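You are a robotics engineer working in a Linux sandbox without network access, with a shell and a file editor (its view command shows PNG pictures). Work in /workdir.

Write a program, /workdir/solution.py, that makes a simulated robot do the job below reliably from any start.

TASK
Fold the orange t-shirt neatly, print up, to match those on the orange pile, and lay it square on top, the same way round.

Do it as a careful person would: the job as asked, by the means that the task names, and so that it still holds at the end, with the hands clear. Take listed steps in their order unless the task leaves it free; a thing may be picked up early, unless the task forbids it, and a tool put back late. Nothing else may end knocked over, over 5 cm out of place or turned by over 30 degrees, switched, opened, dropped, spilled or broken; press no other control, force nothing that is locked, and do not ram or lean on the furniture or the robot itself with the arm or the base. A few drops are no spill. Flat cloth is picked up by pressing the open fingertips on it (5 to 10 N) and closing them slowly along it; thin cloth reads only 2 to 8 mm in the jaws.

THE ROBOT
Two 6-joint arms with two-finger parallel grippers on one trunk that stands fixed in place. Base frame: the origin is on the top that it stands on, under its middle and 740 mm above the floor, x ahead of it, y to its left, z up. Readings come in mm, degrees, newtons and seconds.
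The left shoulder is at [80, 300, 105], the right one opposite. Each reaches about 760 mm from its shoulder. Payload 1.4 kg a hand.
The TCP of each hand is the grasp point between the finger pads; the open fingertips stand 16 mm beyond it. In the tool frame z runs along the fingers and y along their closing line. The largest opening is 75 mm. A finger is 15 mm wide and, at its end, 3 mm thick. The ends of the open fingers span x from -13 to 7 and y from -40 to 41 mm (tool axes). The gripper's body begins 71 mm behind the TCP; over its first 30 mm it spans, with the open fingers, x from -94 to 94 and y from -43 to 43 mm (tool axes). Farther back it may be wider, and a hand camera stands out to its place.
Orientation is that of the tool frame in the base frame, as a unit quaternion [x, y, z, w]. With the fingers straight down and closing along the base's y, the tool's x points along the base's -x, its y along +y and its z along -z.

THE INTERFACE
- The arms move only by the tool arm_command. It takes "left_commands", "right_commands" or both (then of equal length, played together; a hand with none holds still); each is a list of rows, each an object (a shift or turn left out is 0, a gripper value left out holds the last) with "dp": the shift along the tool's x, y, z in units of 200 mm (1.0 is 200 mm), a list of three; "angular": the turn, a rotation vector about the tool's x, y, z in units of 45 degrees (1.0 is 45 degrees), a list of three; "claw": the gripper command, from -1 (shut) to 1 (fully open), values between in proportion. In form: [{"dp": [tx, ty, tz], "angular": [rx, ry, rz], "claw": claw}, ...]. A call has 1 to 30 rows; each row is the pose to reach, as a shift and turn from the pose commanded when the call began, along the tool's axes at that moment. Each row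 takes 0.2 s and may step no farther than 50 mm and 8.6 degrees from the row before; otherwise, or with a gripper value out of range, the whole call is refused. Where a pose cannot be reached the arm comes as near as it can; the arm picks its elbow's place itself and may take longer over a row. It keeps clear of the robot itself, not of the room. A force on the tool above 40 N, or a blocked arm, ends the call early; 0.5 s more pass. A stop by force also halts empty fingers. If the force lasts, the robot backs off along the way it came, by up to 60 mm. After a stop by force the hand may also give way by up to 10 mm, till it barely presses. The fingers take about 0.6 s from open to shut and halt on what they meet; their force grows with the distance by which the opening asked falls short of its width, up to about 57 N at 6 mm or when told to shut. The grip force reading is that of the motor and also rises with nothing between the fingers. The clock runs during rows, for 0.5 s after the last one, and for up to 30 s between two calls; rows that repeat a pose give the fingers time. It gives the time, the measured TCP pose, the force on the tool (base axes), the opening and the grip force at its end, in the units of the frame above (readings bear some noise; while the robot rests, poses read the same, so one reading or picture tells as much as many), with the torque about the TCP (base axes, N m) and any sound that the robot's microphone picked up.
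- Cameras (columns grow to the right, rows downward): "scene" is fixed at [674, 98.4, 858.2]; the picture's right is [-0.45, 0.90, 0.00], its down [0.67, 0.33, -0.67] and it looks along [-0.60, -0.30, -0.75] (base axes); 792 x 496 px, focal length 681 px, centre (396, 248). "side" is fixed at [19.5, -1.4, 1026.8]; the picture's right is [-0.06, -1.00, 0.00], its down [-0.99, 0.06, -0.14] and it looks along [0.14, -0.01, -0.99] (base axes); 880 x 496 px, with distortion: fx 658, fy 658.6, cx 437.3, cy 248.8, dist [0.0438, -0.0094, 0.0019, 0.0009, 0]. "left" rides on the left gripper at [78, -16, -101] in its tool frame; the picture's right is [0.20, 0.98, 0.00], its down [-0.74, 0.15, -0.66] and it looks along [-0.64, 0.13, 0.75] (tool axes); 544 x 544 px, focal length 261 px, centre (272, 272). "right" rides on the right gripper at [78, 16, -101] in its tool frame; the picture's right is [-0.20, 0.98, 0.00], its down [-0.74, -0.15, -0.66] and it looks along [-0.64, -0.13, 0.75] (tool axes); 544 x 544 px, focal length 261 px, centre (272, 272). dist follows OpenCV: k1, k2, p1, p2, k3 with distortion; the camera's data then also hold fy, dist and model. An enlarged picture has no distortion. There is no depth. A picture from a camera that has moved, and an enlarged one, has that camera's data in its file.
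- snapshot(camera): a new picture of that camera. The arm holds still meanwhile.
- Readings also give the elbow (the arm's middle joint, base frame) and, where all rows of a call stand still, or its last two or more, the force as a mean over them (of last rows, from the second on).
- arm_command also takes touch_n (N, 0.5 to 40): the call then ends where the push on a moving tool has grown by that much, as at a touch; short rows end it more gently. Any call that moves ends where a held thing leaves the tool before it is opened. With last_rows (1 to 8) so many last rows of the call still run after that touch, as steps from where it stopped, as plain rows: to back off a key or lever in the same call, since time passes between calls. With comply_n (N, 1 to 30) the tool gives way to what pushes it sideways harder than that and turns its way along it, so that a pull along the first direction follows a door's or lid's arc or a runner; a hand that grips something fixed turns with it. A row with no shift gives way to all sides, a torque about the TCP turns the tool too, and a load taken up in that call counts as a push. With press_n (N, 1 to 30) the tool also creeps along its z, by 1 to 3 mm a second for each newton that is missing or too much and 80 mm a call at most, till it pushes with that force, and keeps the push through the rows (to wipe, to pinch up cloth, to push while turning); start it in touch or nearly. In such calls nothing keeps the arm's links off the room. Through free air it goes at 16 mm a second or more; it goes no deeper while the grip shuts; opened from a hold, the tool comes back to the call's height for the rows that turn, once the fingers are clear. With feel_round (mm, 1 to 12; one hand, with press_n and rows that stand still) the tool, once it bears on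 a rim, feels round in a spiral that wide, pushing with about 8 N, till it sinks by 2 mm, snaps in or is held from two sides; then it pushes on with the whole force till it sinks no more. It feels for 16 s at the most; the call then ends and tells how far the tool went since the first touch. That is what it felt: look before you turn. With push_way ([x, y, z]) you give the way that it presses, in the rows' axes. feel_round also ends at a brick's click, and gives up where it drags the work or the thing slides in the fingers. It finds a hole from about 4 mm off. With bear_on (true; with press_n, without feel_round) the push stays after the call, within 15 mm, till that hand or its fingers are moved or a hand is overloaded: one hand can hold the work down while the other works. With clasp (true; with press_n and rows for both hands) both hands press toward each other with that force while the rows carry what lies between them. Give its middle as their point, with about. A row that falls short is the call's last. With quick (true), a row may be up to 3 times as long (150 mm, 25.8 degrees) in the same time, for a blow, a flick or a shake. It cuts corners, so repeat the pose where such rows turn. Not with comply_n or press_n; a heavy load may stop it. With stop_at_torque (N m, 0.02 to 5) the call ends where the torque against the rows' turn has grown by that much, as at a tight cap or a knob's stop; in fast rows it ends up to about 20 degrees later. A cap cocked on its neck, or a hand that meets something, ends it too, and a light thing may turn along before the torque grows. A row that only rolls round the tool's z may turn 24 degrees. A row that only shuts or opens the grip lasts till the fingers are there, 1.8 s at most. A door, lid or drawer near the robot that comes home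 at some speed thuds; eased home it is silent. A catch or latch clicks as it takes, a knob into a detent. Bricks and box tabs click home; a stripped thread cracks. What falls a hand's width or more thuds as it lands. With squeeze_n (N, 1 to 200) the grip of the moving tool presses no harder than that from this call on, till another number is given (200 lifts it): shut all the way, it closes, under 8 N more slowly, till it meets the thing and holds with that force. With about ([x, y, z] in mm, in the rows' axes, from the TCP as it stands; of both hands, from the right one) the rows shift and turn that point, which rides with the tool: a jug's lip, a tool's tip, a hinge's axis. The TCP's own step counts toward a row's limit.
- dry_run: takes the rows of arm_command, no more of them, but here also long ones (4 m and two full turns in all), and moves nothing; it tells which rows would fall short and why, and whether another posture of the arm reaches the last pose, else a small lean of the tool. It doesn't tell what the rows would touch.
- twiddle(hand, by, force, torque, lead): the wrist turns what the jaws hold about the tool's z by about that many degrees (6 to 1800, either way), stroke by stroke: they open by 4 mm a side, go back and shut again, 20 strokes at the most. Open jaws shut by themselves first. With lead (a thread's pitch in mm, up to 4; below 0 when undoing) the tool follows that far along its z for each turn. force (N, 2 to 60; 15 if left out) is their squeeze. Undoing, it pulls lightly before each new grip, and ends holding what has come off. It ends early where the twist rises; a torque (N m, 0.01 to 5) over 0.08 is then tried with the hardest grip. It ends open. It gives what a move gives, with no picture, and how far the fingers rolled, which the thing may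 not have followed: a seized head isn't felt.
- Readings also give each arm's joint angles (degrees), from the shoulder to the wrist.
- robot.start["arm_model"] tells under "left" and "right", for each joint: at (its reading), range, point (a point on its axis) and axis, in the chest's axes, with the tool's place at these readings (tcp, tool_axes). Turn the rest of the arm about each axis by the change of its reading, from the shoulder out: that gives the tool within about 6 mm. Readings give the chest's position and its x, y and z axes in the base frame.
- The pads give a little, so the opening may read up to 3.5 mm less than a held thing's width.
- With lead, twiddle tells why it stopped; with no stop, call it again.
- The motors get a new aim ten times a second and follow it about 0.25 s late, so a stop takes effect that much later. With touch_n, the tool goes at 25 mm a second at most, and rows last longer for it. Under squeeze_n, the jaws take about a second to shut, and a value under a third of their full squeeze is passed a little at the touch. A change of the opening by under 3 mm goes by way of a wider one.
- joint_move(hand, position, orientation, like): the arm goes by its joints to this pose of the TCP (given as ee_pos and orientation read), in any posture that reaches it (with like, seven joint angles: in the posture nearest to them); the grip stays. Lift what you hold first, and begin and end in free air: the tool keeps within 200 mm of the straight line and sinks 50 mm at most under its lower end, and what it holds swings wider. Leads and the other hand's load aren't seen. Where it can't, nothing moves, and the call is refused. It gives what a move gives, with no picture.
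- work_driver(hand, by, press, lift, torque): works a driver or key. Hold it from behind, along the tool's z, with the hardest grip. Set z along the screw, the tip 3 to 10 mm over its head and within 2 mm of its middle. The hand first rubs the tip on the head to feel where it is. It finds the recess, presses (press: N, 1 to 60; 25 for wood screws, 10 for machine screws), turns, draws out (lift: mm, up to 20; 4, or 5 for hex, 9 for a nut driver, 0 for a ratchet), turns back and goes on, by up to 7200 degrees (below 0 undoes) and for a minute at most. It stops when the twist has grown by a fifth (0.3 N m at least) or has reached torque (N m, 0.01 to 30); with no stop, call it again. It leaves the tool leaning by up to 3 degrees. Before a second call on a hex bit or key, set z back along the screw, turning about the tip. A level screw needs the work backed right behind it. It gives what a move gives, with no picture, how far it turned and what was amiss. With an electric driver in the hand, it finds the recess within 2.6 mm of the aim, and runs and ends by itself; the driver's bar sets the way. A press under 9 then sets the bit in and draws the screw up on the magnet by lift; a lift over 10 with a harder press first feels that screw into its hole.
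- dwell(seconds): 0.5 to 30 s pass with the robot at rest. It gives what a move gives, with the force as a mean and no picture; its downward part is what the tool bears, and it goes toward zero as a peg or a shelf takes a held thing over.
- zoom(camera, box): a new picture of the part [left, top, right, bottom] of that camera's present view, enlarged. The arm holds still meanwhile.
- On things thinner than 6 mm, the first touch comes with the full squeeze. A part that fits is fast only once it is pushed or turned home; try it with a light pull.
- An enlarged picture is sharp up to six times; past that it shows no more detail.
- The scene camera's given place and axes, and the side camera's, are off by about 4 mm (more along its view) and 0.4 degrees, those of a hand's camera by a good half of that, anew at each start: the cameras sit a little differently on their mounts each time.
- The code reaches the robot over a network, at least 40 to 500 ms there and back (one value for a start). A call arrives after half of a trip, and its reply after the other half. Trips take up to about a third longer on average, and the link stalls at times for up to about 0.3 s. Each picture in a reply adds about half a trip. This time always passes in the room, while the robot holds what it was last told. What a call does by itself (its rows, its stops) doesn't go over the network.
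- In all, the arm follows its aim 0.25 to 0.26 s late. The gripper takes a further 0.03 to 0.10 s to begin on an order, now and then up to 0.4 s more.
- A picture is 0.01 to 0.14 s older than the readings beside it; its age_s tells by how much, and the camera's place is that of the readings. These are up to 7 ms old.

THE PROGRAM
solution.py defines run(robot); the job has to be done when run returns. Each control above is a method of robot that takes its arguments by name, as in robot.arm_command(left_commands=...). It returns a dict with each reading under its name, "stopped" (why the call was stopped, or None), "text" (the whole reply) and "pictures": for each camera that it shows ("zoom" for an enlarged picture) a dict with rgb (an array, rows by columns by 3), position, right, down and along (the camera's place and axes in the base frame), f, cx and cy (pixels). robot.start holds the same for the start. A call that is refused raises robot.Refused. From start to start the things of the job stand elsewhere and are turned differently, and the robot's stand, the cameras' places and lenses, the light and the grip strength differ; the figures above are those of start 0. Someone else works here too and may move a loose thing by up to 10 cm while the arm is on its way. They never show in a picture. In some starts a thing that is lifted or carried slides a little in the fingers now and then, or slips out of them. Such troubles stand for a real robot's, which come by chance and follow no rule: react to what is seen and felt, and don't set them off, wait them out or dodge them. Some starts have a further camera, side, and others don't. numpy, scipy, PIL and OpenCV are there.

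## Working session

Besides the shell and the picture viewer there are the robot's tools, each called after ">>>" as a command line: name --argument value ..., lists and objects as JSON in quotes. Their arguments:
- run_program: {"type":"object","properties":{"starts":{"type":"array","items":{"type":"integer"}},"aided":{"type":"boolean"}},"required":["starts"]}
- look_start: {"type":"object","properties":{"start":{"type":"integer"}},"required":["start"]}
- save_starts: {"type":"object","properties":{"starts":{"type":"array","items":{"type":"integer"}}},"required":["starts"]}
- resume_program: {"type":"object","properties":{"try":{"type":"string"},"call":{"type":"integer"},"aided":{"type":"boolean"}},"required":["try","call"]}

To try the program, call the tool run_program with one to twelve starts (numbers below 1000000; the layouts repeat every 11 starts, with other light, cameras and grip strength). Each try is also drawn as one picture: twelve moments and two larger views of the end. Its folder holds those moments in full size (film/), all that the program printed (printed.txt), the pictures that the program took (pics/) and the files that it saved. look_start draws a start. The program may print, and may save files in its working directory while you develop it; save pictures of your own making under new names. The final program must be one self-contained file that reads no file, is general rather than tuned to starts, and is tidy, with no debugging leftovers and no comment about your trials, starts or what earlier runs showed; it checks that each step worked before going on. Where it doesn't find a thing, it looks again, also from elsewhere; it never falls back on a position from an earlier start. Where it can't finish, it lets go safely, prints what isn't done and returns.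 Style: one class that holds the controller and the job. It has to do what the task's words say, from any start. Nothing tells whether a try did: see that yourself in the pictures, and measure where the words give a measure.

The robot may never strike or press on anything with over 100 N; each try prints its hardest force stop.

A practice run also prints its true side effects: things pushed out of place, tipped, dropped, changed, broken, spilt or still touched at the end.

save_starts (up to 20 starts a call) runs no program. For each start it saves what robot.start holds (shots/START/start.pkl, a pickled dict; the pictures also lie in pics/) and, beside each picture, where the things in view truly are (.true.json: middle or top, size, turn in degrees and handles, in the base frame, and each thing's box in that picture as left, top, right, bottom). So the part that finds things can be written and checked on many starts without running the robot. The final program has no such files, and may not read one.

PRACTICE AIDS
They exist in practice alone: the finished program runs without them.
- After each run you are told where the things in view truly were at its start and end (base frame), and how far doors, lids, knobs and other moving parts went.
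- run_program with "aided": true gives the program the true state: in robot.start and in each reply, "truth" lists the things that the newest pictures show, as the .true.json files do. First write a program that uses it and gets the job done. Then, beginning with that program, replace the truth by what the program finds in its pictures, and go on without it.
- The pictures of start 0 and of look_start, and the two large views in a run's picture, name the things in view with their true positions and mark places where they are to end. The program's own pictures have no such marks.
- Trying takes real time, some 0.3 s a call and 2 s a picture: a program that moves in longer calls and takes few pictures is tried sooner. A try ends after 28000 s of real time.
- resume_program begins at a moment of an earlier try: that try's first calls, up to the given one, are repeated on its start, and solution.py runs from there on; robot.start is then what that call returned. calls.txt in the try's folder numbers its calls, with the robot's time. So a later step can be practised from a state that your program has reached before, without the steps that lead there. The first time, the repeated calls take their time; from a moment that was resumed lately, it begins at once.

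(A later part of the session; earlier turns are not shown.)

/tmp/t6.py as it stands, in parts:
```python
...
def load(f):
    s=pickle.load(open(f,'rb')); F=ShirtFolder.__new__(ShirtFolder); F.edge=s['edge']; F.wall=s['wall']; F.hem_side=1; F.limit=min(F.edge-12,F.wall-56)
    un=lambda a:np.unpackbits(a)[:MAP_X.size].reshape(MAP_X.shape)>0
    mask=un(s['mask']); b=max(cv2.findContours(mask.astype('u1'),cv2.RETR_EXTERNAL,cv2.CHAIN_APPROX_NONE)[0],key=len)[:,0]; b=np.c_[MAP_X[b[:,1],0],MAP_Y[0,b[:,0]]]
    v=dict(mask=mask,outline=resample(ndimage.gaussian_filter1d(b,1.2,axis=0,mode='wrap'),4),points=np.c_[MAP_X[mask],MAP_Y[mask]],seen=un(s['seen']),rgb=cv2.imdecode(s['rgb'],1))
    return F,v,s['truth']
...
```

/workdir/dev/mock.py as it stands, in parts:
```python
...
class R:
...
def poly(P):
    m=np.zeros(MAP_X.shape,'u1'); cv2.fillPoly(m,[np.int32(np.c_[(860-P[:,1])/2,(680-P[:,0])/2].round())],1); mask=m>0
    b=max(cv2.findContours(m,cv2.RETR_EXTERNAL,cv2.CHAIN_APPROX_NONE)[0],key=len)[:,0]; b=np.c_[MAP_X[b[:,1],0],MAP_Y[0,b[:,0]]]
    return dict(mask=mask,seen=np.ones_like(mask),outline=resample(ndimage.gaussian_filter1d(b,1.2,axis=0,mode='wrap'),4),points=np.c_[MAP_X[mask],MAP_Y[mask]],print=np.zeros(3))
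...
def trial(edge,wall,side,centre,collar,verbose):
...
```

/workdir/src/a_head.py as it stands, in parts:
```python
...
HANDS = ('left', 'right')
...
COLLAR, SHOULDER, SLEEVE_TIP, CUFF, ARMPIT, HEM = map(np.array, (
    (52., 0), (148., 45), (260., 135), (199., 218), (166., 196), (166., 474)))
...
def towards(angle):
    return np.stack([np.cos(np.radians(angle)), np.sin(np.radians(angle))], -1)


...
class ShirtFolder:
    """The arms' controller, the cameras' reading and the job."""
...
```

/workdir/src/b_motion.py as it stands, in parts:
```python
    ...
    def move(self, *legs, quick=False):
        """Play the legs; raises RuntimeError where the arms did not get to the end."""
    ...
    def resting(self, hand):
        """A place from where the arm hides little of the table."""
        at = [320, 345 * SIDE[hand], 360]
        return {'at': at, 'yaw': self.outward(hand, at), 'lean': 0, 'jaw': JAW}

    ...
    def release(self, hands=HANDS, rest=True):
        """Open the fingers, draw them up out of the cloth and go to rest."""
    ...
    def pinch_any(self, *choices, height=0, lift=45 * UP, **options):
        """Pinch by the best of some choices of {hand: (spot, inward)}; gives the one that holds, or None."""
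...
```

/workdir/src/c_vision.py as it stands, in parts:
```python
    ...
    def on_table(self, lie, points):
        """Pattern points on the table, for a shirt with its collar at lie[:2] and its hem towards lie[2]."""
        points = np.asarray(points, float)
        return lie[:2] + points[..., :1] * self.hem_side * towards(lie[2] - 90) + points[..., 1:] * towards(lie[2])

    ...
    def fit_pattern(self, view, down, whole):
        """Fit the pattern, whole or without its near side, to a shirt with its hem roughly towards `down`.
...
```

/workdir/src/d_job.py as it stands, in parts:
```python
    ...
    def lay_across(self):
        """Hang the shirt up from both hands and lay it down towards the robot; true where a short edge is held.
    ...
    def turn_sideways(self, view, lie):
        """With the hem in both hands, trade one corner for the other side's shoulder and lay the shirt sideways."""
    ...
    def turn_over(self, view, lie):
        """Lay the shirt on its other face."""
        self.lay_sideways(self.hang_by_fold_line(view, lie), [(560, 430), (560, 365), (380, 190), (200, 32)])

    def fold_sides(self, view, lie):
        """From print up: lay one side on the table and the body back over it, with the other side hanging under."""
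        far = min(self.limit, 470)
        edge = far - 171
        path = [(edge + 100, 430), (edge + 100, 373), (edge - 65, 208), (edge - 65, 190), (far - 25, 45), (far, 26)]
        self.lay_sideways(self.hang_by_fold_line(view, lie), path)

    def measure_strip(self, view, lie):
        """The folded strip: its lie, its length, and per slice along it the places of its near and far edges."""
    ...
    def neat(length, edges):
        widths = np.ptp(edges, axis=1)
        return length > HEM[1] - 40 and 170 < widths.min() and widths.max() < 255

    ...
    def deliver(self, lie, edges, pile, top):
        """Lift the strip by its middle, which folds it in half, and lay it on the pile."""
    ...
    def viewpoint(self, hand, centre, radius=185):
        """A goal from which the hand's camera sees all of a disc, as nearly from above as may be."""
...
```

```bash
cd /workdir; cat src/z_dev.py; cat dev/mock.py; cat /tmp/mk.py /tmp/t6.py; cat dev/ed.py dev/rows.py dev/m.py
```

```text
import os, pickle, time, traceback
class Spy:
    def __init__(s,robot): s.r=robot; s.start=robot.start; s.Refused=robot.Refused; s.n=0; s.f=open('log.txt','w'); s.t0=time.time(); s.truth=None; s.pile=None; s.piles={}; s.clock=0; s.note(robot.start)
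    def note(s,r):
        for t in r.get('truth') or []:
            if t['name']=='orange t-shirt': s.truth=t
            if t['name'].startswith('folded'): s.piles[t['centre'][2]>22]=t
            if t['name'].startswith('folded') and t['centre'][2]>22: s.pile=t
    def say(s,*a): print(*[np.round(x,1).tolist() if isinstance(x,(np.ndarray,float,np.floating)) else x for x in a],file=s.f,flush=True)
    def __getattr__(s,name):
        def call(**k):
            r=getattr(s.r,name)(**k); s.n+=1; s.note(r); s.clock=r.get('clock') or s.clock
            odd=[l[:260] for l in r['text'].split('\n') if not l.startswith(('left_','right_','left joints','right joints','stops so','chest','clock','truth'))]
            if name=='arm_command':
                import sys; fr=sys._getframe(); names=[]
                while fr: names.append(fr.f_code.co_name); fr=fr.f_back
                hs=[h for h in HANDS if h+'_commands' in k]
                s.say('#%d'%s.n,'/'.join([n for n in names if n not in('call','move','wrapped')][:2][::-1]),len(k[hs[0]+'_commands']),'t=%.0f/%.0f'%(s.clock,time.time()-s.t0),*['%s%s F%s w%s'%(h[0],np.int_(r[h+'_ee_pos']).tolist(),np.int_(r[h+'_contact_force']).tolist(),r[h+'_grip_width']) for h in hs],odd or '')
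            elif name not in('snapshot','zoom') and 'every row' not in r['text']: s.say('#%d'%s.n,name,odd)
            return r
        return call
class Dev(ShirtFolder):
    def px(s,p): return int((860-p[1])/2),int((680-p[0])/2)
    def flush(s):
        if getattr(s,'im',None) is not None: cv2.imwrite(s.imname,s.im[20:330,230:630])
    def look(s,*a):
        import sys; v=super().look(*a); r=s.robot; who=sys._getframe(1).f_code.co_name
        s.im=np.ascontiguousarray(v['rgb'][...,::-1]); s.imname='v%03d_%s.png'%(r.n,who)
        if r.truth:
            for p,t in zip(r.truth['own_corners']+[r.truth['neck']],'HHSSN'): cv2.putText(s.im,t,(s.px(p)[0]-3,s.px(p)[1]+3),0,0.3,(255,255,255),1)
            r.say('   T',np.int_(r.truth['own_corners']).tolist(),np.int_(r.truth['neck']).tolist(),r.truth['lies_open'],r.truth['top_z'])
        r.say('   look',who,'area',v['mask'].sum()*4,'print',v['print'].sum())
        pickle.dump(dict(mask=np.packbits(v['mask']),seen=np.packbits(v['seen']),rgb=cv2.imencode('.jpg',v['rgb'],[1,97])[1],truth=r.truth,edge=s.edge,wall=s.wall),open(s.imname[:-3]+'pkl','wb'))
        s.flush(); return v
    def fit_pattern(s,v,down,whole):
        lie,k,b,sl=super().fit_pattern(v,down,whole); s.robot.say('   fit',down,lie,float(k),float(b),float(sl))
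        if b<55:
            P=np.vstack([PATTERN[::-1]*[-1,1],PATTERN]); P=P-np.outer(P[:,1]>260,[0,k])
            cv2.polylines(s.im,[np.array([s.px(p) for p in s.on_table(lie,P)])],False,(0,255,0),1); cv2.putText(s.im,'%.0f %.0f %.0f'%(k,b,sl),(470,45+20*whole),0,.7,(0,255,255),1); s.flush()
        return lie,k,b,sl
    def pinch_any(s,*c,**k):
        for g in c[0].values(): cv2.circle(s.im,s.px(g[0]),6,(255,255,0),2)
        s.flush(); o=super().pinch_any(*c,**k)
        if not o: s.robot.say('   NOPINCH',c)
        return o
    def hang_up(s,*a):
        if s.robot.clock>s.stop and a[0]>500: raise RuntimeError('flat: out of time')
        o=super().hang_up(*a); s.robot.say('   span',o)
        if a[0]<500: cv2.imwrite('z%03d_hang.jpg'%s.robot.n,s.snapshot('scene')['rgb'][...,::-1])
        return o
    stop=240
    def pinch(s,goals,**k):
        ok=super().pinch(goals,**k); s.robot.say('   PINCH',ok,*[(h,np.int_(g['at'][:2]).tolist(),int(g['yaw']),np.int_(g['lean']).tolist(),int(g['cloth side'])) for h,g in goals.items()]); return ok
    def measure_strip(s,*a):
        o=super().measure_strip(*a); s.robot.say('   strip',o[0],o[1],np.int_(o[2][::4].T).tolist()); return o
    def measure_packet(s,*a):
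        o=super().measure_packet(*a); s.robot.say('   packet',*o); return o
    def closeup(s,name,c,half=200,z=10):
        for cam in s.cameras:
            p=s.robot.start['pictures'][cam]; P=np.array([[c[0]+i*half,c[1]+j*half,z] for i in(-1,1) for j in(-1,1)]); u,v,_=s.project(p,P); h,w=p['rgb'].shape[:2]
            box=[int(max(u.min(),0)),int(max(v.min(),0)),int(min(u.max(),w)),int(min(v.max(),h))]
            if box[2]-box[0]>40 and box[3]-box[1]>40:
                cv2.imwrite('z%03d_%s_%s.jpg'%(s.robot.n,name,cam),s.robot.zoom(camera=cam,box=box)['pictures']['zoom']['rgb'][...,::-1])
    def handview(s,name,hand,goal):
        s.move({hand:goal}); p=s.snapshot(hand); pickle.dump(dict(p=p,pile=s.robot.pile,truth=s.robot.truth,pose=s.pose(hand)),open('h_%s.pkl'%name,'wb')); cv2.imwrite('h_%s.jpg'%name,p['rgb'][...,::-1])
    def fixed(s,name): pickle.dump(dict(p={c:s.snapshot(c) for c in s.cameras},pile=s.robot.pile,piles=s.robot.piles,truth=s.robot.truth,pose={h:s.pose(h) for h in HANDS}),open('f_%s.pkl'%name,'wb'))
    def job(s):
        r=s.robot; r.say('edge',s.edge,s.wall)
        for hand in HANDS:
            if r.pile is None: s.move({hand:s.viewpoint(hand,np.array([170.,530*SIDE[hand]]))}); s.snapshot(hand); s.move({hand:s.resting(hand)})
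        T=r.pile; c=np.array(T['centre'][:2]); hand='left' if c[1]>0 else 'right'; r.say('pile',T)
        s.hem_side=int(-np.sign(c[1])*np.sign(np.cos(np.radians(T['yaw']+90))))
        vp=s.viewpoint(hand,c); r.say('vp',vp); s.handview('before',hand,vp); s.move({hand:s.resting(hand)})
        at=[330,60*SIDE[hand],330]
        for k in range(3):
            try:
                lie=s.spread(); s.closeup('near',(330,0),270)
                lie=s.fold_far_side(lie); s.closeup('strip',(280,0),260)
                lie=s.fold_in_half(lie); s.closeup('packet',(280,-130*s.hem_side))
                s.carry(lie,c,T['yaw']+90,41.); s.handview('after',hand,vp); s.move({hand:s.resting(hand)}); s.move({hand:{'at':at,'yaw':s.outward(hand,at)}}); s.closeup('pile',c,200,50); s.fixed('end'); r.say('END',r.truth)
                print('DONE',r.clock); return
            except RuntimeError as e:
                r.say('TROUBLE',str(e)); print('TROUBLE',r.n,e)
                if r.clock>260 or 'flat' in str(e): return
                s.recover()
def run(robot):
    try: Dev(Spy(robot)).run()
    except Exception: print(traceback.format_exc()[-900:])
"""kinematic stand-in: checks reach and arm-to-arm gaps of every planned move"""
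import sys,pickle,numpy as np
exec(''.join(open('/workdir/src/'+f).read() for f in ('a_head.py','b_motion.py','c_vision.py','d_job.py')))
class R:
    def __init__(s,st): s.start=st; s.p={h:(np.array(st[h+'_ee_pos']),Rotation.from_quat(st[h+'_orientation']).as_matrix()) for h in HANDS}; s.t=0; s.span=500; s.verbose=True
    def dry_run(s,**k):
        n=len(next(iter(k.values()))); B={}
        for h in HANDS:
            p,A=s.p[h]; rows=k.get(h+'_commands',[dict(dp=[0,0,0],angular=[0,0,0])]*n)
            B[h]=solve_arm(h,np.array([p+A@np.array(r['dp'])*200 for r in rows]),np.array([A@Rotation.from_rotvec(np.radians(np.array(r['angular'])*45)).as_matrix() for r in rows]))[1]
        gap=min((cdist(l[:,:3],r[:,:3])-l[:,3:]-r[:,3]).min() for l,r in zip(B['left'],B['right']))
        if gap<15: print('   dry short',int(gap))
        return dict(text='ok' if gap>=15 else 'short')
    def joint_move(s,hand,position,orientation,like):
        print('   JOINT MOVE'); s.p[hand]=(np.array(position,float),Rotation.from_quat(orientation).as_matrix()); return s.out
    def arm_command(s,quick=False,**k):
        P={h:[s.p[h]] for h in HANDS}; n=len(next(iter(k.values())))
        for h in HANDS:
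            p,A=s.p[h]
            for i in range(n):
                r=k[h+'_commands'][i] if h+'_commands' in k else dict(dp=[0,0,0],angular=[0,0,0])
                q=(p+A@np.array(r['dp'])*200,A@Rotation.from_rotvec(np.radians(np.array(r['angular'])*45)).as_matrix())
                d=np.linalg.norm(q[0]-P[h][-1][0]); a=np.degrees(Rotation.from_matrix(q[1]@P[h][-1][1].T).magnitude())
                assert d<=50*(3 if quick else 1) and a<=8.6*(3 if quick else 1),(d,a)
                P[h].append(q)
            s.p[h]=P[h][-1]
        B={h:solve_arm(h,np.array([a for a,b in P[h]]),np.array([b for a,b in P[h]])) for h in HANDS}
        gap=[(cdist(l[:,:3],r[:,:3])-l[:,3:]-r[:,3]).min() for l,r in zip(B['left'][1],B['right'][1])]
        kk=np.argmin(gap); l,r=B['left'][1][kk],B['right'][1][kk]; D=cdist(l[:,:3],r[:,:3])-l[:,3:]-r[:,3]; ij=np.unravel_index(D.argmin(),D.shape); NM=['up']*5+['fore']*6+['wr0','motor','wr','wr2']+['rail']*2+['body']*2+['cam0','cam']+['fin']*2
        pair=(NM[ij[0]],np.int_(l[ij[0],:3]).tolist(),NM[ij[1]],np.int_(r[ij[1],:3]).tolist()) if min(gap)<25 else ''
        low=min((B[h][1][:,:-2,2]-B[h][1][:,:-2,3]).min() for h in HANDS)
        s.t+=n*.2+.8; fr=sys._getframe(2).f_code.co_name
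        tilt={h:int(np.degrees(np.arccos(np.clip(-s.p[h][1][2,2],-1,1)))) for h in HANDS}
        if s.verbose or min(gap)<25 or low<-15 or not all(B[h][0].all() for h in HANDS): print(' ',fr,n,'gap %.0f@%d low %.0f'%(min(gap),np.argmin(gap),low),'bad',[int((~B[h][0]).sum()) for h in HANDS],*[(np.int_(s.p[h][0]).tolist(),tilt[h]) for h in HANDS],pair)
        out=dict(stopped=None,text='')
        for h in HANDS: out.update({h+'_ee_pos':s.p[h][0],h+'_orientation':Rotation.from_matrix(s.p[h][1]).as_quat(),h+'_grip_width':3.})
        d=out['left_ee_pos'][1]-out['right_ee_pos'][1]
        if fr=='hang_up' and d>s.span: out['left_ee_pos']=out['left_ee_pos']-[0,(d-s.span)/2,0]; out['right_ee_pos']=out['right_ee_pos']+[0,(d-s.span)/2,0]
        s.out=out; return out
def poly(P):
    m=np.zeros(MAP_X.shape,'u1'); cv2.fillPoly(m,[np.int32(np.c_[(860-P[:,1])/2,(680-P[:,0])/2].round())],1); mask=m>0
    b=max(cv2.findContours(m,cv2.RETR_EXTERNAL,cv2.CHAIN_APPROX_NONE)[0],key=len)[:,0]; b=np.c_[MAP_X[b[:,1],0],MAP_Y[0,b[:,0]]]
    return dict(mask=mask,seen=np.ones_like(mask),outline=resample(ndimage.gaussian_filter1d(b,1.2,axis=0,mode='wrap'),4),points=np.c_[MAP_X[mask],MAP_Y[mask]],print=np.zeros(3))
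full=np.vstack([PATTERN[::-1]*[-1,1],PATTERN]); clip=lambda lo,hi,b=999:np.c_[np.clip(full[:,0],lo,hi),np.minimum(full[:,1],b)]
def trial(edge,wall,side,centre,collar,verbose):
    r=R(pickle.load(open('/workdir/shots/0/start.pkl','rb'))); r.verbose=verbose; F=ShirtFolder(r); F.edge=edge; F.wall=wall; F.limit=min(edge-12,wall-56); F.hem_side=side; F.rest_joints=dict(left=0,right=0)
    F.move({h:F.resting(h) for h in HANDS})
    def hold(a,b,span):
        r.span=span; assert F.pinch_any({'left':a,'right':b}); print('lay',F.lay_across())
    hold(([310,290],-90),([300,-150],90),520); F.release(rest=False); hold(([F.limit-10,150],-135),([F.limit-10,-150],135),300); F.release()
    v=poly(F.on_table(np.array([545,0,180.]),full)); lie=F.fit_pattern(v,180,True); print(lie); r.span=414
    assert F.turn_over(v,lie[0])
    c0=min(F.limit-210,wall-305,300); c1=max(c0,272); lie=np.array([c0,-253*side,side*(90-(c1-c0)/414*57.3)])
    F.look=lambda *a:poly(F.on_table(lie,clip(-107,999))); v=F.look(); print(lie,F.fit_pattern(v,90*side,False))
    assert F.turn_over(v,lie)
    lie=F.fold_far_side(lie); print(lie)
    F.look=lambda *a:poly(F.on_table(lie,clip(-105,105))); print(F.fold_in_half(lie+[5,5,4]))
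    F.look=lambda *a:poly(F.on_table(lie,clip(-105,105,240))); hand=F.carry(lie,np.array(centre,float),collar,41.)
    vp=F.viewpoint(hand,np.array(centre,float)); F.move({hand:vp}); F.move({hand:F.resting(hand)}); print(r.t)
if __name__=='__main__':
  np.set_printoptions(precision=1,suppress=True,legacy='1.25')
  for i,a in enumerate([(600,600,1,(192,-582),-13),(600,600,-1,(123,-561),3),(550,550,1,(106,-549),30),(450,np.inf,1,(205,520),180),(497,np.inf,1,(270,510),180)]):
    print('==',a)
    try: trial(*a,i==0)
    except (RuntimeError,AssertionError) as e: import traceback; print('ERR',traceback.format_exc()[-500:])
import sys,os,pickle,json; sys.path.insert(0,'/workdir/dev'); os.chdir('/tmp/mk')
import mock, numpy as np
ns={}; exec(open('/workdir/solution.py').read(),ns)
st=pickle.load(open('/workdir/shots/3/start.pkl','rb'))
st['truth']=json.load(open('/workdir/shots/3/pics/000_scene.true.json'))['things']
print([t for t in st['truth'] if 'shirt' in t['name']])
class R2(mock.R):
    Refused=ValueError
    def snapshot(s,camera): return dict(text='',pictures={camera:st['pictures'][camera]})
    def zoom(s,camera,box): return dict(text='',pictures={'zoom':st['pictures'][camera]})
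    def arm_command(s,**k):
        o=super().arm_command(**k)
        for h in mock.HANDS: o[h+'_contact_force']=[0,0,0]; o[h+'_joint angles']=[0]*7
        o['clock']=s.t; s.last=o; return o
    def joint_move(s,hand,position,orientation,like):
        s.p[hand]=(np.array(position,float),mock.Rotation.from_quat(orientation).as_matrix()); return s.last
r=R2(st); r.verbose=False
ns['run'](r)
import pickle,glob,sys
src=''.join(open('/workdir/src/'+f).read() for f in ('a_head.py','b_motion.py','c_vision.py')); exec(src)
px=lambda p:(int((860-p[1])/2),int((680-p[0])/2))
def load(f):
    s=pickle.load(open(f,'rb')); F=ShirtFolder.__new__(ShirtFolder); F.edge=s['edge']; F.wall=s['wall']; F.hem_side=1; F.limit=min(F.edge-12,F.wall-56)
    un=lambda a:np.unpackbits(a)[:MAP_X.size].reshape(MAP_X.shape)>0
    mask=un(s['mask']); b=max(cv2.findContours(mask.astype('u1'),cv2.RETR_EXTERNAL,cv2.CHAIN_APPROX_NONE)[0],key=len)[:,0]; b=np.c_[MAP_X[b[:,1],0],MAP_Y[0,b[:,0]]]
    v=dict(mask=mask,outline=resample(ndimage.gaussian_filter1d(b,1.2,axis=0,mode='wrap'),4),points=np.c_[MAP_X[mask],MAP_Y[mask]],seen=un(s['seen']),rgb=cv2.imdecode(s['rgb'],1))
    return F,v,s['truth']
if __name__=='__main__':
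  ims=[]
  for f in sorted(glob.glob('/workdir/runs/011_start*/v*spread.pkl'),key=lambda f:(int(f.split('start')[1].split('/')[0]),f)):
    n=int(f.split('/v')[1][:3]); L=open(f.rsplit('/',1)[0]+'/log.txt').read()
    if '#%d lay_across/release'%(n-2) not in L: continue
    F,v,T=load(f); im=np.ascontiguousarray(v['rgb'][...,::-1]); P=v['points']
    l=[l for l in L.split('\n') if l.startswith('#%d spread/lay_across'%(n-3))][0]
    import re; ends={h:np.array(eval(re.search(' '+h[0]+r'(\[.*?\])',l).group(1))[:2],float) for h in HANDS}
    for p,t in zip(T['own_corners']+[T['neck']],'HHSSN'): cv2.putText(im,t,(px(p)[0]-4,px(p)[1]+4),0,0.45,(255,255,255),1)
    r=F.find_sleeve(v); h=F.find_hem(v); c=F.find_corner(v,ends)
    if r: cv2.circle(im,px(r[0]),9,(255,255,0),2); cv2.line(im,px(r[0]),px(r[0]+r[1]/3),(255,255,0),1)
    for p in (h or []): cv2.circle(im,px(p),9,(255,0,255),2)
    if c: cv2.circle(im,px(c[0]),13,(0,255,0),2); cv2.line(im,px(c[0]),px(ends[c[1]]),(0,255,0),1)
    im=im[80:290,260:600].copy(); cv2.putText(im,'%s %d'%(f.split('start')[1][:-11],ends['left'][1]-ends['right'][1]),(3,15),0,.6,(0,255,255),1); ims.append(im)
  while len(ims)%7: ims.append(0*im)
  cv2.imwrite('/workdir/v/m.jpg',cv2.resize(np.vstack([np.hstack(ims[i:i+7]) for i in range(0,len(ims),7)]),None,fx=.75,fy=.75,interpolation=cv2.INTER_AREA))
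def sub(f,a,b):
    f='/workdir/src/'+f; s=open(f).read(); assert s.count(a)==1,(f,a,s.count(a)); open(f,'w').write(s.replace(a,b))
def between(f,a,b,new):
    f='/workdir/src/'+f; s=open(f).read(); i=s.index(a); j=s.index(b,i) if b else len(s); open(f,'w').write(s[:i]+new+s[j:])
"""rows.py RUN starts... : one row of looks per start"""
import sys,glob,cv2,numpy as np,os
run=sys.argv[1]; W=int(os.environ.get('W',230)); C=int(os.environ.get('C',8)); pat=os.environ.get('P','')
rows=[]
for s in sys.argv[2:]:
    fs=[f for f in sorted(glob.glob(f'/workdir/runs/{run}_start{s}/v*.png')) if any(p in f for p in pat.split(',')) and not (os.environ.get('X') and os.environ['X'] in f)]
    ims=[]
    for f in fs:
        im=cv2.imread(f)[:,30:370]; im=cv2.resize(im,(W,int(W*310/340)),interpolation=cv2.INTER_AREA); im=np.clip(im*1.2,0,255).astype('u1')
        cv2.putText(im,s+' '+os.path.basename(f)[1:-4][:12],(2,12),0,.45,(0,255,255),1); ims.append(im)
    if not ims: continue
    while len(ims)%C: ims.append(0*ims[0])
    rows+=[np.hstack(ims[i:i+C]) for i in range(0,len(ims),C)]
cv2.imwrite('/workdir/v/m.jpg',np.vstack(rows),[1,90])
import sys,cv2,numpy as np,os
def mont(files,out,cols=3,w=600,gain=1.0):
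    ims=[]
    for f in files:
        im=cv2.imread(f) if isinstance(f,str) else f
        im=cv2.resize(im,(w,int(im.shape[0]*w/im.shape[1])),interpolation=cv2.INTER_AREA if im.shape[1]>w else cv2.INTER_CUBIC)
        im=np.clip(im*gain,0,255).astype('u1')
        if isinstance(f,str): cv2.putText(im,os.path.basename(f)[:-4],(4,16),0,0.55,(0,255,0),2)
        ims.append(im)
    rows=[]
    for i in range(0,len(ims),cols):
        r=ims[i:i+cols]; h=max(a.shape[0] for a in r)
        row=np.zeros((h,w*cols,3),'u1')
        for j,a in enumerate(r): row[:a.shape[0],j*w:(j+1)*w]=a
        rows.append(row)
    cv2.imwrite(out,np.vstack(rows),[cv2.IMWRITE_JPEG_QUALITY,90])
if __name__=='__main__':
    mont(sys.argv[3:],'/workdir/v/m.jpg',int(sys.argv[1]),int(sys.argv[2]),float(os.environ.get('G',1.2)))
```

```bash
cd /workdir; ls runs | tail -30; ls runs/012_start22 | head -80; python3 dev/m.py 2 800 start0/pics/000_scene.png start0/pics/000_side.png runs/012_start22/h_before.jpg runs/012_start22/h_after.jpg
```

```text
010_start4
010_start5
010_start6
010_start7
010_start8
010_start9
011_start0
011_start1
011_start10
011_start11
011_start2
011_start3
011_start4
011_start5
011_start6
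011_start7
011_start8
011_start9
012_start11
012_start12
012_start13
012_start14
012_start15
012_start16
012_start17
012_start18
012_start19
012_start20
012_start21
012_start22
calls.txt
f_end.pkl
film
film.png
h_after.jpg
h_after.pkl
h_before.jpg
h_before.pkl
log.txt
pics
printed.txt
solution.py
v008_spread.pkl
v008_spread.png
v016_take_ends.pkl
v016_take_ends.png
v027_take_ends.pkl
v027_take_ends.png
v037_better_grip.pkl
v037_better_grip.png
v048_spread.pkl
v048_spread.png
v056_take_ends.pkl
v056_take_ends.png
v066_better_grip.pkl
v066_better_grip.png
v082_spread.pkl
v082_spread.png
v097_spread.pkl
v097_spread.png
v112_spread.pkl
v112_spread.png
v126_spread.pkl
v126_spread.png
v140_spread.pkl
v140_spread.png
v144_fold_far_side.pkl
v144_fold_far_side.png
v156_fold_in_half.pkl
v156_fold_in_half.png
v167_carry.pkl
v167_carry.png
z090_hang.jpg
z104_hang.jpg
z119_hang.jpg
z133_hang.jpg
z140_near_side.jpg
z141_near_scene.jpg
z152_strip_side.jpg
z153_strip_scene.jpg
z163_packet_side.jpg
z164_packet_scene.jpg
z178_pile_side.jpg
z179_pile_scene.jpg
```

View /workdir/v/m.jpg

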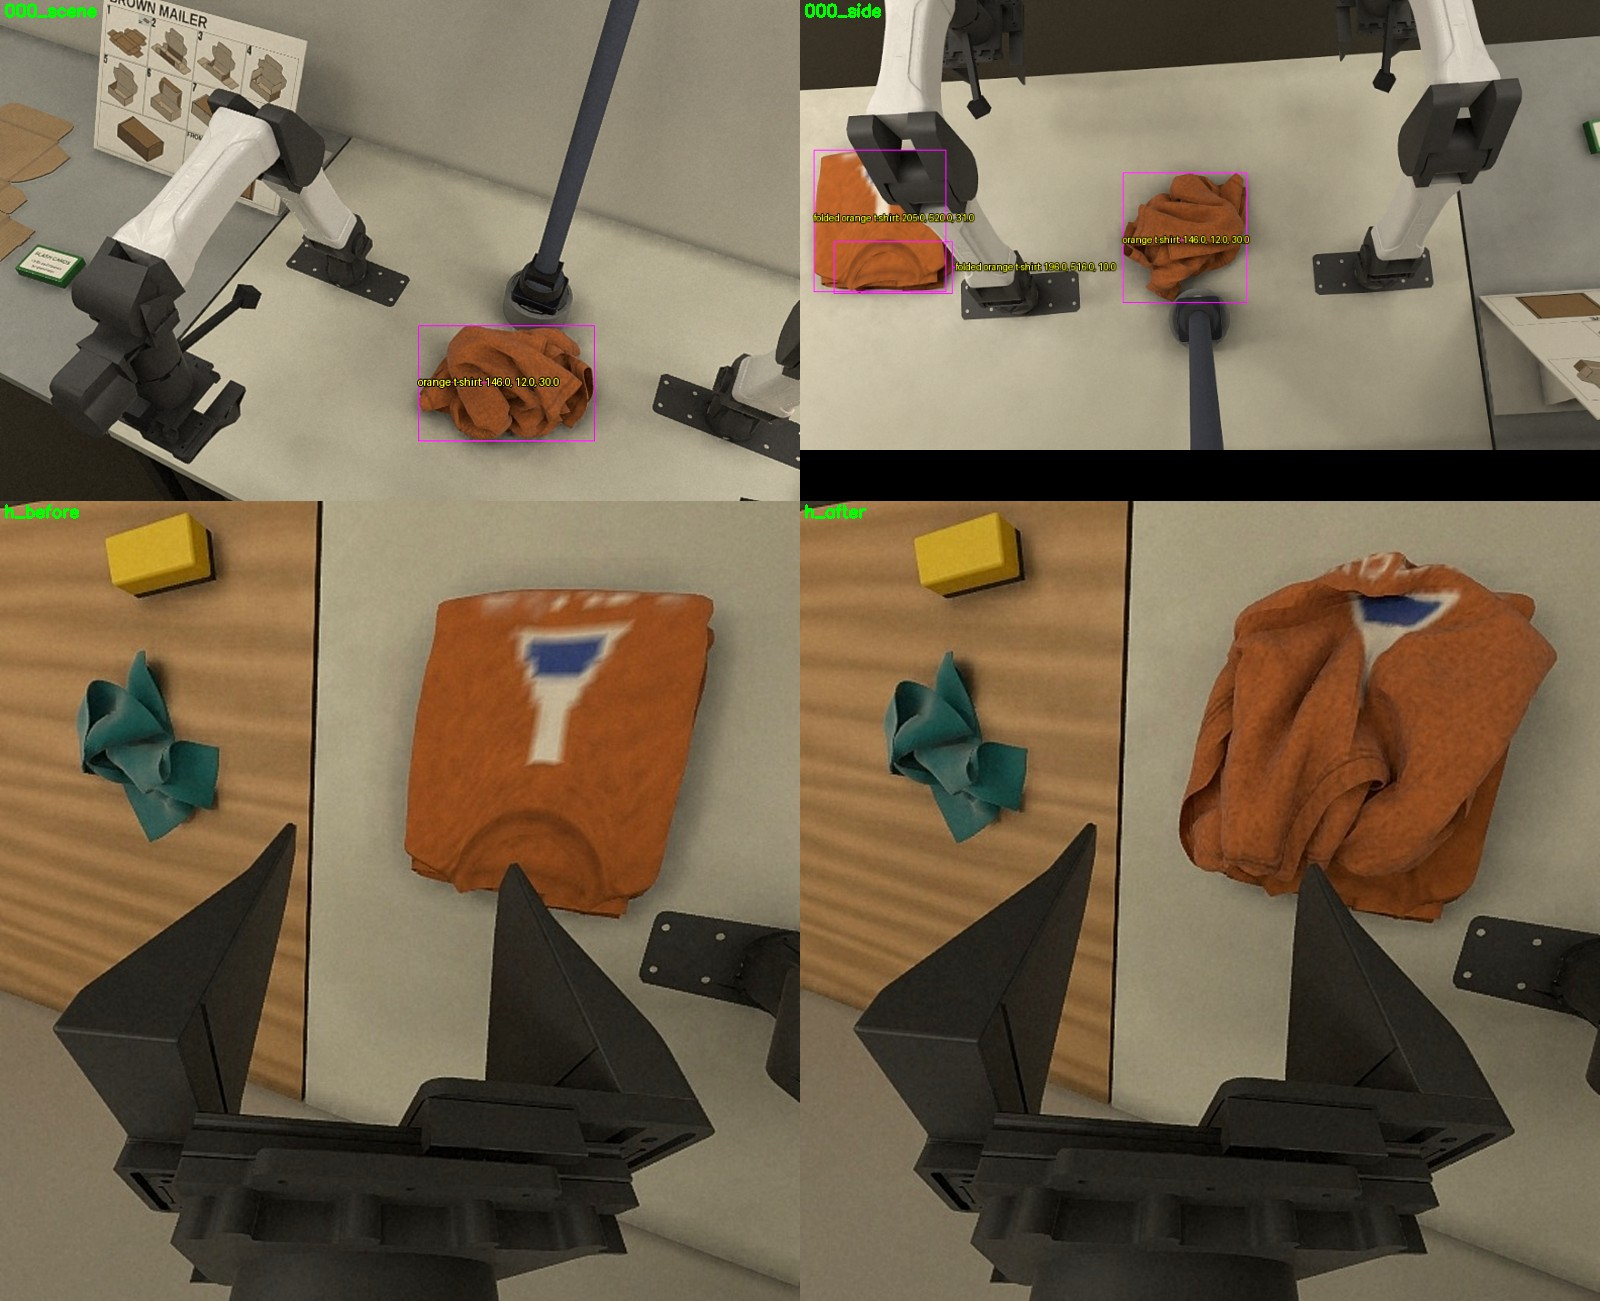

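```bash
cd /workdir; python3 - <<'E'
s=open('dev/mock.py').read()
i=s.index('def trial(')
s=s[:i]+'''PILES=[(450,np.inf,(205,520,180)),(550,550,(106,-549,30)),(600,600,(123,-561,3)),(600,600,(192,-582,-13)),(497,np.inf,(271,509,182)),(600,600,(187,-554,31)),(600,600,(207,-536,16)),(600,600,(240,-520,-1)),(600,600,(176,-505,17)),(600,600,(111,-567,-20)),(600,600,(180,-536,30))]
def make(edge,wall,verbose,side=-1):
    r=R(pickle.load(open('/workdir/shots/0/start.pkl','rb'))); r.verbose=verbose; F=ShirtFolder(r); F.edge=edge; F.wall=wall; F.limit=min(edge-12,wall-56); F.hem_side=side; F.rest_joints=dict(left=0,right=0); F.along=False
    F.move({h:F.resting(h) for h in HANDS}); return r,F
def front(edge,wall,verbose,along):
    r,F=make(edge,wall,verbose); side=F.hem_side; F.along=along
    def hold(a,b,span):
        r.span=span; assert F.pinch_any({'left':a,'right':b}); print('lay',F.lay_across())
    hold(([310,290],-90),([300,-150],90),520); F.release(rest=False); hold(([F.limit-10,150],-135),([F.limit-10,-150],135),340)
    lie=np.array([545,0,180.-9*side]); lie[:2]=np.array([115,0])-HEM[1]*towards(lie[2])*.97
    v=poly(F.on_table(lie,full)); lie=F.fit_pattern(v,180-9*side,True); print(lie); r.span=414
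    assert F.turn_sideways(v,lie[0])
    lie=np.array([305,-253*side,side*93.]); v=poly(F.on_table(lie,clip(-107,999))); print(lie,F.fit_pattern(v,90*side,False))
    F.turn_over(v,lie); F.fold_sides(v,lie)
def back(edge,wall,pile,verbose):
    r,F=make(edge,wall,verbose); side=F.hem_side
    lie=np.array([min(F.limit,470)-100,-253*side,side*90.]); v=poly(F.on_table(lie,clip(-105,105))); lie,length,edges=F.measure_strip(v,[0,0,90*side]); print(lie,length,F.neat(length,edges))
    pd=F.plan_delivery
    def spy(*a):
        c,p=pd(*a); print('  corner',c,'from',p[0],'to',p[-1]); return c,p
    F.plan_delivery=spy
    hand=F.deliver(lie,edges,np.array(pile,float),41.)
    vp=F.viewpoint(hand,np.array(pile[:2],float)); F.move({hand:vp}); F.move({hand:F.resting(hand)}); print(r.t)
if __name__=='__main__':
  import traceback
  np.set_printoptions(precision=1,suppress=True,legacy='1.25')
  if 'f' in sys.argv[1]:
   for i,a in enumerate([(600,600),(550,550),(450,np.inf),(497,np.inf)]):
    for al in (0,1):
     print('==',a,al)
     try: front(*a,i==0 and al==0,al)
     except (RuntimeError,AssertionError) as e: print('ERR',traceback.format_exc()[-500:])
  if 'b' in sys.argv[1]:
   for i,a in enumerate(PILES):
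     print('==',i,a)
     try: back(*a,str(i) in sys.argv[2:])
     except (RuntimeError,AssertionError) as e: print('ERR',traceback.format_exc()[-400:])
'''
open('dev/mock.py','w').write(s)
E
time python3 dev/mock.py f 2>&1 | cut -c1-260
```

```text
== (600, 600) 0
  make 7 gap 489@0 low 63 bad [0, 0] ([320, 345, 360], 43) ([320, -345, 359], 43) 
  travel 15 gap 220@14 low 63 bad [0, 0] ([309, 290, 69], 0) ([300, -150, 69], 0) 
  pinch 15 gap 220@1 low 50 bad [0, 0] ([310, 290, 64], 0) ([300, -150, 64], 0) 
  hang_up 20 gap 220@0 low 63 bad [0, 0] ([385, 220, 540], 87) ([385, -220, 539], 87) 
  hang_up 1 gap 379@0 low 63 bad [0, 0] ([385, 240, 540], 86) ([385, -240, 539], 86) 
  hang_up 1 gap 409@0 low 63 bad [0, 0] ([385, 260, 540], 87) ([385, -260, 539], 86) 
  hang_up 1 gap 439@0 low 63 bad [0, 0] ([385, 280, 540], 87) ([385, -280, 539], 86) 
  hang_up 4 gap 443@2 low 63 bad [0, 0] ([385, 263, 540], 86) ([385, -263, 539], 86) 
  lay_across 18 gap 428@14 low 63 bad [0, 0] ([212, 264, 49], 0) ([212, -264, 49], 0) 
lay False
  release 5 gap 428@0 low 63 bad [0, 0] ([212, 264, 105], 0) ([212, -264, 105], 0) 
  travel 2 gap 428@0 low 63 bad [0, 0] ([239, 264, 155], 0) ([239, -264, 155], 0) 
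  travel 18 gap 69@18 low 63 bad [0, 0] ([530, 145, 69], 19) ([526, -146, 69], 30) 
  pinch 16 gap 69@16 low 18 bad [0, 0] ([530, 145, 64], 19) ([526, -146, 64], 30) 
  hang_up 24 gap 69@0 low 63 bad [0, 0] ([385, 146, 539], 86) ([384, -146, 539], 86) 
  hang_up 1 gap 253@0 low 63 bad [0, 0] ([385, 166, 539], 87) ([384, -166, 539], 87) 
  hang_up 1 gap 288@0 low 63 bad [0, 0] ([385, 186, 539], 87) ([384, -186, 539], 87) 
  hang_up 4 gap 298@2 low 63 bad [0, 0] ([385, 173, 539], 86) ([384, -173, 539], 86) 
  lay_across 23 gap 166@23 low 63 bad [0, 0] ([87, 171, 49], 0) ([142, -171, 49], 0) 
lay True
(array([569.9,  72.8, 189. ]), -2.7802551686941213, 2.4892733, 2.8172393)
  release 5 gap 166@0 low 63 bad [0, 0] ([87, 171, 105], 0) ([142, -171, 49], 0) 
  travel 4 gap 172@0 low 63 bad [0, 0] ([239, 171, 155], 0) ([142, -171, 49], 0) 
  travel 10 gap 129@6 low 63 bad [0, 0] ([520, -38, 69], 34) ([142, -171, 49], 0) 
  pinch 16 gap 144@13 low -1 bad [0, 0] ([520, -38, 64], 34) ([142, -171, 49], 0) 
  hang_up 14 gap 152@1 low 63 bad [0, 0] ([385, 200, 449], 65) ([384, -200, 449], 65) 
  hang_up 1 gap 342@0 low 63 bad [0, 0] ([385, 220, 449], 65) ([384, -220, 449], 65) 
  hang_up 4 gap 356@2 low 63 bad [0, 0] ([385, 210, 449], 65) ([384, -210, 449], 65) 
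  lay_sideways 26 gap 284@26 low 63 bad [0, 0] ([209, 210, 31], 0) ([174, -210, 31], 0) 
  release 5 gap 284@4 low 63 bad [0, 0] ([209, 210, 87], 0) ([174, -210, 87], 0) 
  travel 11 gap 284@0 low 63 bad [0, 0] ([319, 344, 359], 43) ([319, -344, 359], 43) 
[305. 253. -93.] (array([306.4, 253. , -93.1]), -0.6593636331412006, 2.5377648, 2.1758122)
  travel 15 gap 190@14 low 63 bad [0, 0] ([409, 201, 69], 0) ([383, -203, 69], 0) 
  pinch 15 gap 190@15 low 45 bad [0, 0] ([409, 201, 64], 0) ([383, -203, 64], 0) 
  hang_up 13 gap 190@1 low 63 bad [0, 0] ([385, 203, 449], 58) ([384, -203, 449], 58) 
  hang_up 1 gap 250@0 low 63 bad [0, 0] ([385, 223, 449], 58) ([384, -223, 449], 58) 
  hang_up 4 gap 259@2 low 63 bad [0, 0] ([385, 210, 449], 58) ([384, -210, 449], 58) 
  lay_sideways 26 gap 161@26 low 63 bad [0, 0] ([199, 210, 31], 0) ([199, -211, 31], 0) 
  release 5 gap 161@0 low 63 bad [0, 0] ([199, 210, 87], 0) ([199, -211, 87], 0) 
  travel 19 gap 161@0 low 63 bad [0, 0] ([319, 344, 359], 43) ([319, -344, 359], 43) 
  travel 15 gap 190@14 low 63 bad [0, 0] ([409, 201, 69], 0) ([383, -203, 69], 0) 
  pinch 15 gap 190@0 low 45 bad [0, 0] ([409, 201, 64], 0) ([383, -203, 64], 0) 
  hang_up 13 gap 190@1 low 63 bad [0, 0] ([385, 203, 449], 58) ([384, -203, 449], 58) 
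  hang_up 1 gap 250@0 low 63 bad [0, 0] ([385, 223, 449], 58) ([384, -223, 449], 58) 
  hang_up 4 gap 259@2 low 63 bad [0, 0] ([385, 210, 449], 58) ([384, -210, 449], 58) 
  lay_sideways 25 gap 187@16 low 63 bad [0, 0] ([470, 211, 25], 0) ([469, -211, 25], 0) 
  release 5 gap 218@4 low 63 bad [0, 0] ([470, 211, 81], 0) ([469, -211, 81], 0) 
  travel 18 gap 218@0 low 63 bad [0, 0] ([320, 345, 359], 43) ([319, -344, 359], 43) 
== (600, 600) 1
lay False
lay True
(array([569.9,  72.8, 189. ]), -2.7802551686941213, 2.4892733, 2.8172393)
[305. 253. -93.] (array([306.4, 253. , -93.1]), -0.6593636331412006, 2.5377648, 2.1758122)
== (550, 550) 0
lay False
lay True
(array([569.9,  72.7, 189. ]), -2.821244487610181, 2.5390418, 2.795743)
[305. 253. -93.] (array([306.4, 253. , -93.1]), -0.6593636331412006, 2.5377648, 2.3717806)
== (550, 550) 1
lay False
lay True
(array([569.9,  72.7, 189. ]), -2.821244487610181, 2.5390418, 2.795743)
[305. 253. -93.] (array([306.4, 253. , -93.1]), -0.6593636331412006, 2.5377648, 2.3717806)
== (450, inf) 0
lay False
lay True
(array([564.5,  71.6, 189. ]), 2.804198712728907, 2.608338, 4.340761)
[305. 253. -93.] (array([305.5, 253.7, -93.1]), -1.6405403505684473, 2.2275012, 0.0)
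== (450, inf) 1
lay False
lay True
(array([564.5,  71.6, 189. ]), 2.804198712728907, 2.608338, 4.340761)
[305. 253. -93.] (array([305.5, 253.7, -93.1]), -1.6405403505684473, 2.2275012, 0.0)
== (497, inf) 0
lay False
lay True
(array([565.4,  71.9, 189. ]), 1.9574919567978646, 2.5971918, 4.243176)
[305. 253. -93.] (array([306.3, 253. , -93.1]), -0.8086465988908269, 2.4475398, 2.8743107)
== (497, inf) 1
lay False
lay True
(array([565.4,  71.9, 189. ]), 1.9574919567978646, 2.5971918, 4.243176)
[305. 253. -93.] (array([306.3, 253. , -93.1]), -0.8086465988908269, 2.4475398, 2.8743107)
real	0m18.872s
user	0m18.594s
sys	0m0.156s
```

```bash
cd /workdir; time python3 dev/mock.py b 0 3 2>&1 | cut -c1-260
```

```text
== 0 (450, inf, (205, 520, 180))
  make 7 gap 489@0 low 63 bad [0, 0] ([320, 345, 360], 43) ([320, -345, 359], 43) 
[337 245 -89] 465.6195963309579 True
  travel 12 gap 21@9 low 63 bad [0, 0] ([429, -3, 69], 14) ([240, -8, 69], 35) ('cam', [315, 13, 212], 'rail', [266, -12, 242])
  pinch 16 gap 30@0 low 20 bad [0, 0] ([429, -3, 64], 14) ([240, -8, 64], 35) 
  corner (75, -90) from [338.3 370.9 190. ] to [205. 520. 180.]
  deliver 30 gap 31@0 low 63 bad [0, 0] ([209, 402, 305], 48) ([210, 218, 304], 57) 
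  deliver 17 gap 54@2 low 13 bad [0, 0] ([430, 480, 79], 12) ([462, 299, 79], 73) 
  release 5 gap 57@5 low 13 bad [0, 0] ([430, 480, 79], 12) ([462, 299, 135], 76) 
  travel 22 gap 50@1 low 63 bad [0, 0] ([430, 480, 79], 12) ([320, -344, 359], 43) 
  deliver 1 gap 530@0 low 63 bad [0, 0] ([430, 480, 67], 12) ([320, -344, 359], 43) 
  release 5 gap 530@0 low 63 bad [0, 0] ([430, 480, 123], 12) ([320, -344, 359], 43) 
  travel 2 gap 530@0 low 63 bad [0, 0] ([430, 480, 173], 12) ([320, -344, 359], 43) 
  travel 18 gap 512@18 low 63 bad [0, 0] ([248, 446, 110], 0) ([320, -344, 359], 43) 
  pinch 14 gap 512@0 low 63 bad [0, 0] ([248, 446, 72], 0) ([320, -344, 359], 43) 
  draw 18 gap 511@5 low 63 bad [0, 0] ([129, 610, 66], 0) ([320, -344, 359], 43) 
  draw 5 gap 538@0 low 63 bad [0, 0] ([129, 610, 137], 0) ([320, -344, 359], 43) 
  back 25 gap 461@25 low 63 bad [0, 0] ([145, 556, 260], 31) ([320, -344, 359], 43) 
  back 20 gap 451@7 low 63 bad [0, 0] ([319, 344, 360], 43) ([320, -344, 359], 43) 
56.19999999999999
== 1 (550, 550, (106, -549, 30))
[369 245 -89] 465.6202492786342 True
   dry short 1
   dry short 9
   dry short -26
ERR Traceback (most recent call last):
  File "/workdir/dev/mock.py", line 80, in <module>
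    try: back(*a,str(i) in sys.argv[2:])
         ~~~~^^^^^^^^^^^^^^^^^^^^^^^^^^^
  File "/workdir/dev/mock.py", line 66, in back
    hand=F.deliver(lie,edges,np.array(pile,float),41.)
  File "<string>", line 891, in deliver
RuntimeError: the middle could not be pinched

== 2 (600, 600, (123, -561, 3))
[369 245 -89] 465.6202492786342 True
   dry short 1
   dry short 9
   dry short -26
ERR Traceback (most recent call last):
  File "/workdir/dev/mock.py", line 80, in <module>
    try: back(*a,str(i) in sys.argv[2:])
         ~~~~^^^^^^^^^^^^^^^^^^^^^^^^^^^
  File "/workdir/dev/mock.py", line 66, in back
    hand=F.deliver(lie,edges,np.array(pile,float),41.)
  File "<string>", line 891, in deliver
RuntimeError: the middle could not be pinched

== 3 (600, 600, (192, -582, -13))
  make 7 gap 489@0 low 63 bad [0, 0] ([320, 345, 360], 43) ([320, -345, 359], 43) 
[369 245 -89] 465.6202492786342 True
   dry short 1
   dry short 9
   dry short -26
ERR Traceback (most recent call last):
  File "/workdir/dev/mock.py", line 80, in <module>
    try: back(*a,str(i) in sys.argv[2:])
         ~~~~^^^^^^^^^^^^^^^^^^^^^^^^^^^
  File "/workdir/dev/mock.py", line 66, in back
    hand=F.deliver(lie,edges,np.array(pile,float),41.)
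  File "<string>", line 891, in deliver
RuntimeError: the middle could not be pinched

== 4 (497, inf, (271, 509, 182))
[369 245 -89] 465.6202492786342 True
   dry short 14
   dry short 14
  travel 22 gap 19@20 low 63 bad [0, 0] ([459, -2, 69], 19) ([272, -8, 69], 35) ('cam', [346, -2, 172], 'rail', [293, -32, 178])
  pinch 16 gap 20@0 low 19 bad [0, 0] ([459, -2, 64], 19) ([272, -8, 64], 35) ('fore', [308, 105, 294], 'motor', [247, 37, 263])
  corner (75, -90) from [384.1 375.3 172. ] to [271. 509. 182.]
  deliver 28 gap 21@0 low 63 bad [0, 0] ([279, 443, 305], 39) ([228, 267, 305], 68) ('fore', [308, 105, 292], 'motor', [247, 37, 258])
51.0
== 5 (600, 600, (187, -554, 31))
[369 245 -89] 465.6202492786342 True
   dry short 1
   dry short 9
   dry short -26
ERR Traceback (most recent call last):
  File "/workdir/dev/mock.py", line 80, in <module>
    try: back(*a,str(i) in sys.argv[2:])
         ~~~~^^^^^^^^^^^^^^^^^^^^^^^^^^^
  File "/workdir/dev/mock.py", line 66, in back
    hand=F.deliver(lie,edges,np.array(pile,float),41.)
  File "<string>", line 891, in deliver
RuntimeError: the middle could not be pinched

== 6 (600, 600, (207, -536, 16))
[369 245 -89] 465.6202492786342 True
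   dry short 1
   dry short 9
   dry short -26
ERR Traceback (most recent call last):
  File "/workdir/dev/mock.py", line 80, in <module>
    try: back(*a,str(i) in sys.argv[2:])
         ~~~~^^^^^^^^^^^^^^^^^^^^^^^^^^^
  File "/workdir/dev/mock.py", line 66, in back
    hand=F.deliver(lie,edges,np.array(pile,float),41.)
  File "<string>", line 891, in deliver
RuntimeError: the middle could not be pinched

== 7 (600, 600, (240, -520, -1))
[369 245 -89] 465.6202492786342 True
   dry short 1
   dry short 9
   dry short -26
ERR Traceback (most recent call last):
  File "/workdir/dev/mock.py", line 80, in <module>
    try: back(*a,str(i) in sys.argv[2:])
         ~~~~^^^^^^^^^^^^^^^^^^^^^^^^^^^
  File "/workdir/dev/mock.py", line 66, in back
    hand=F.deliver(lie,edges,np.array(pile,float),41.)
  File "<string>", line 891, in deliver
RuntimeError: the middle could not be pinched

== 8 (600, 600, (176, -505, 17))
[369 245 -89] 465.6202492786342 True
   dry short 1
   dry short 9
   dry short -26
ERR Traceback (most recent call last):
  File "/workdir/dev/mock.py", line 80, in <module>
    try: back(*a,str(i) in sys.argv[2:])
         ~~~~^^^^^^^^^^^^^^^^^^^^^^^^^^^
  File "/workdir/dev/mock.py", line 66, in back
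    hand=F.deliver(lie,edges,np.array(pile,float),41.)
  File "<string>", line 891, in deliver
RuntimeError: the middle could not be pinched

== 9 (600, 600, (111, -567, -20))
[369 245 -89] 465.6202492786342 True
   dry short 1
   dry short 9
   dry short -26
ERR Traceback (most recent call last):
  File "/workdir/dev/mock.py", line 80, in <module>
    try: back(*a,str(i) in sys.argv[2:])
         ~~~~^^^^^^^^^^^^^^^^^^^^^^^^^^^
  File "/workdir/dev/mock.py", line 66, in back
    hand=F.deliver(lie,edges,np.array(pile,float),41.)
  File "<string>", line 891, in deliver
RuntimeError: the middle could not be pinched

== 10 (600, 600, (180, -536, 30))
[369 245 -89] 465.6202492786342 True
   dry short 1
   dry short 9
   dry short -26
ERR Traceback (most recent call last):
  File "/workdir/dev/mock.py", line 80, in <module>
    try: back(*a,str(i) in sys.argv[2:])
         ~~~~^^^^^^^^^^^^^^^^^^^^^^^^^^^
  File "/workdir/dev/mock.py", line 66, in back
    hand=F.deliver(lie,edges,np.array(pile,float),41.)
  File "<string>", line 891, in deliver
RuntimeError: the middle could not be pinched

real	0m5.489s
user	0m5.497s
sys	0m0.145s
```

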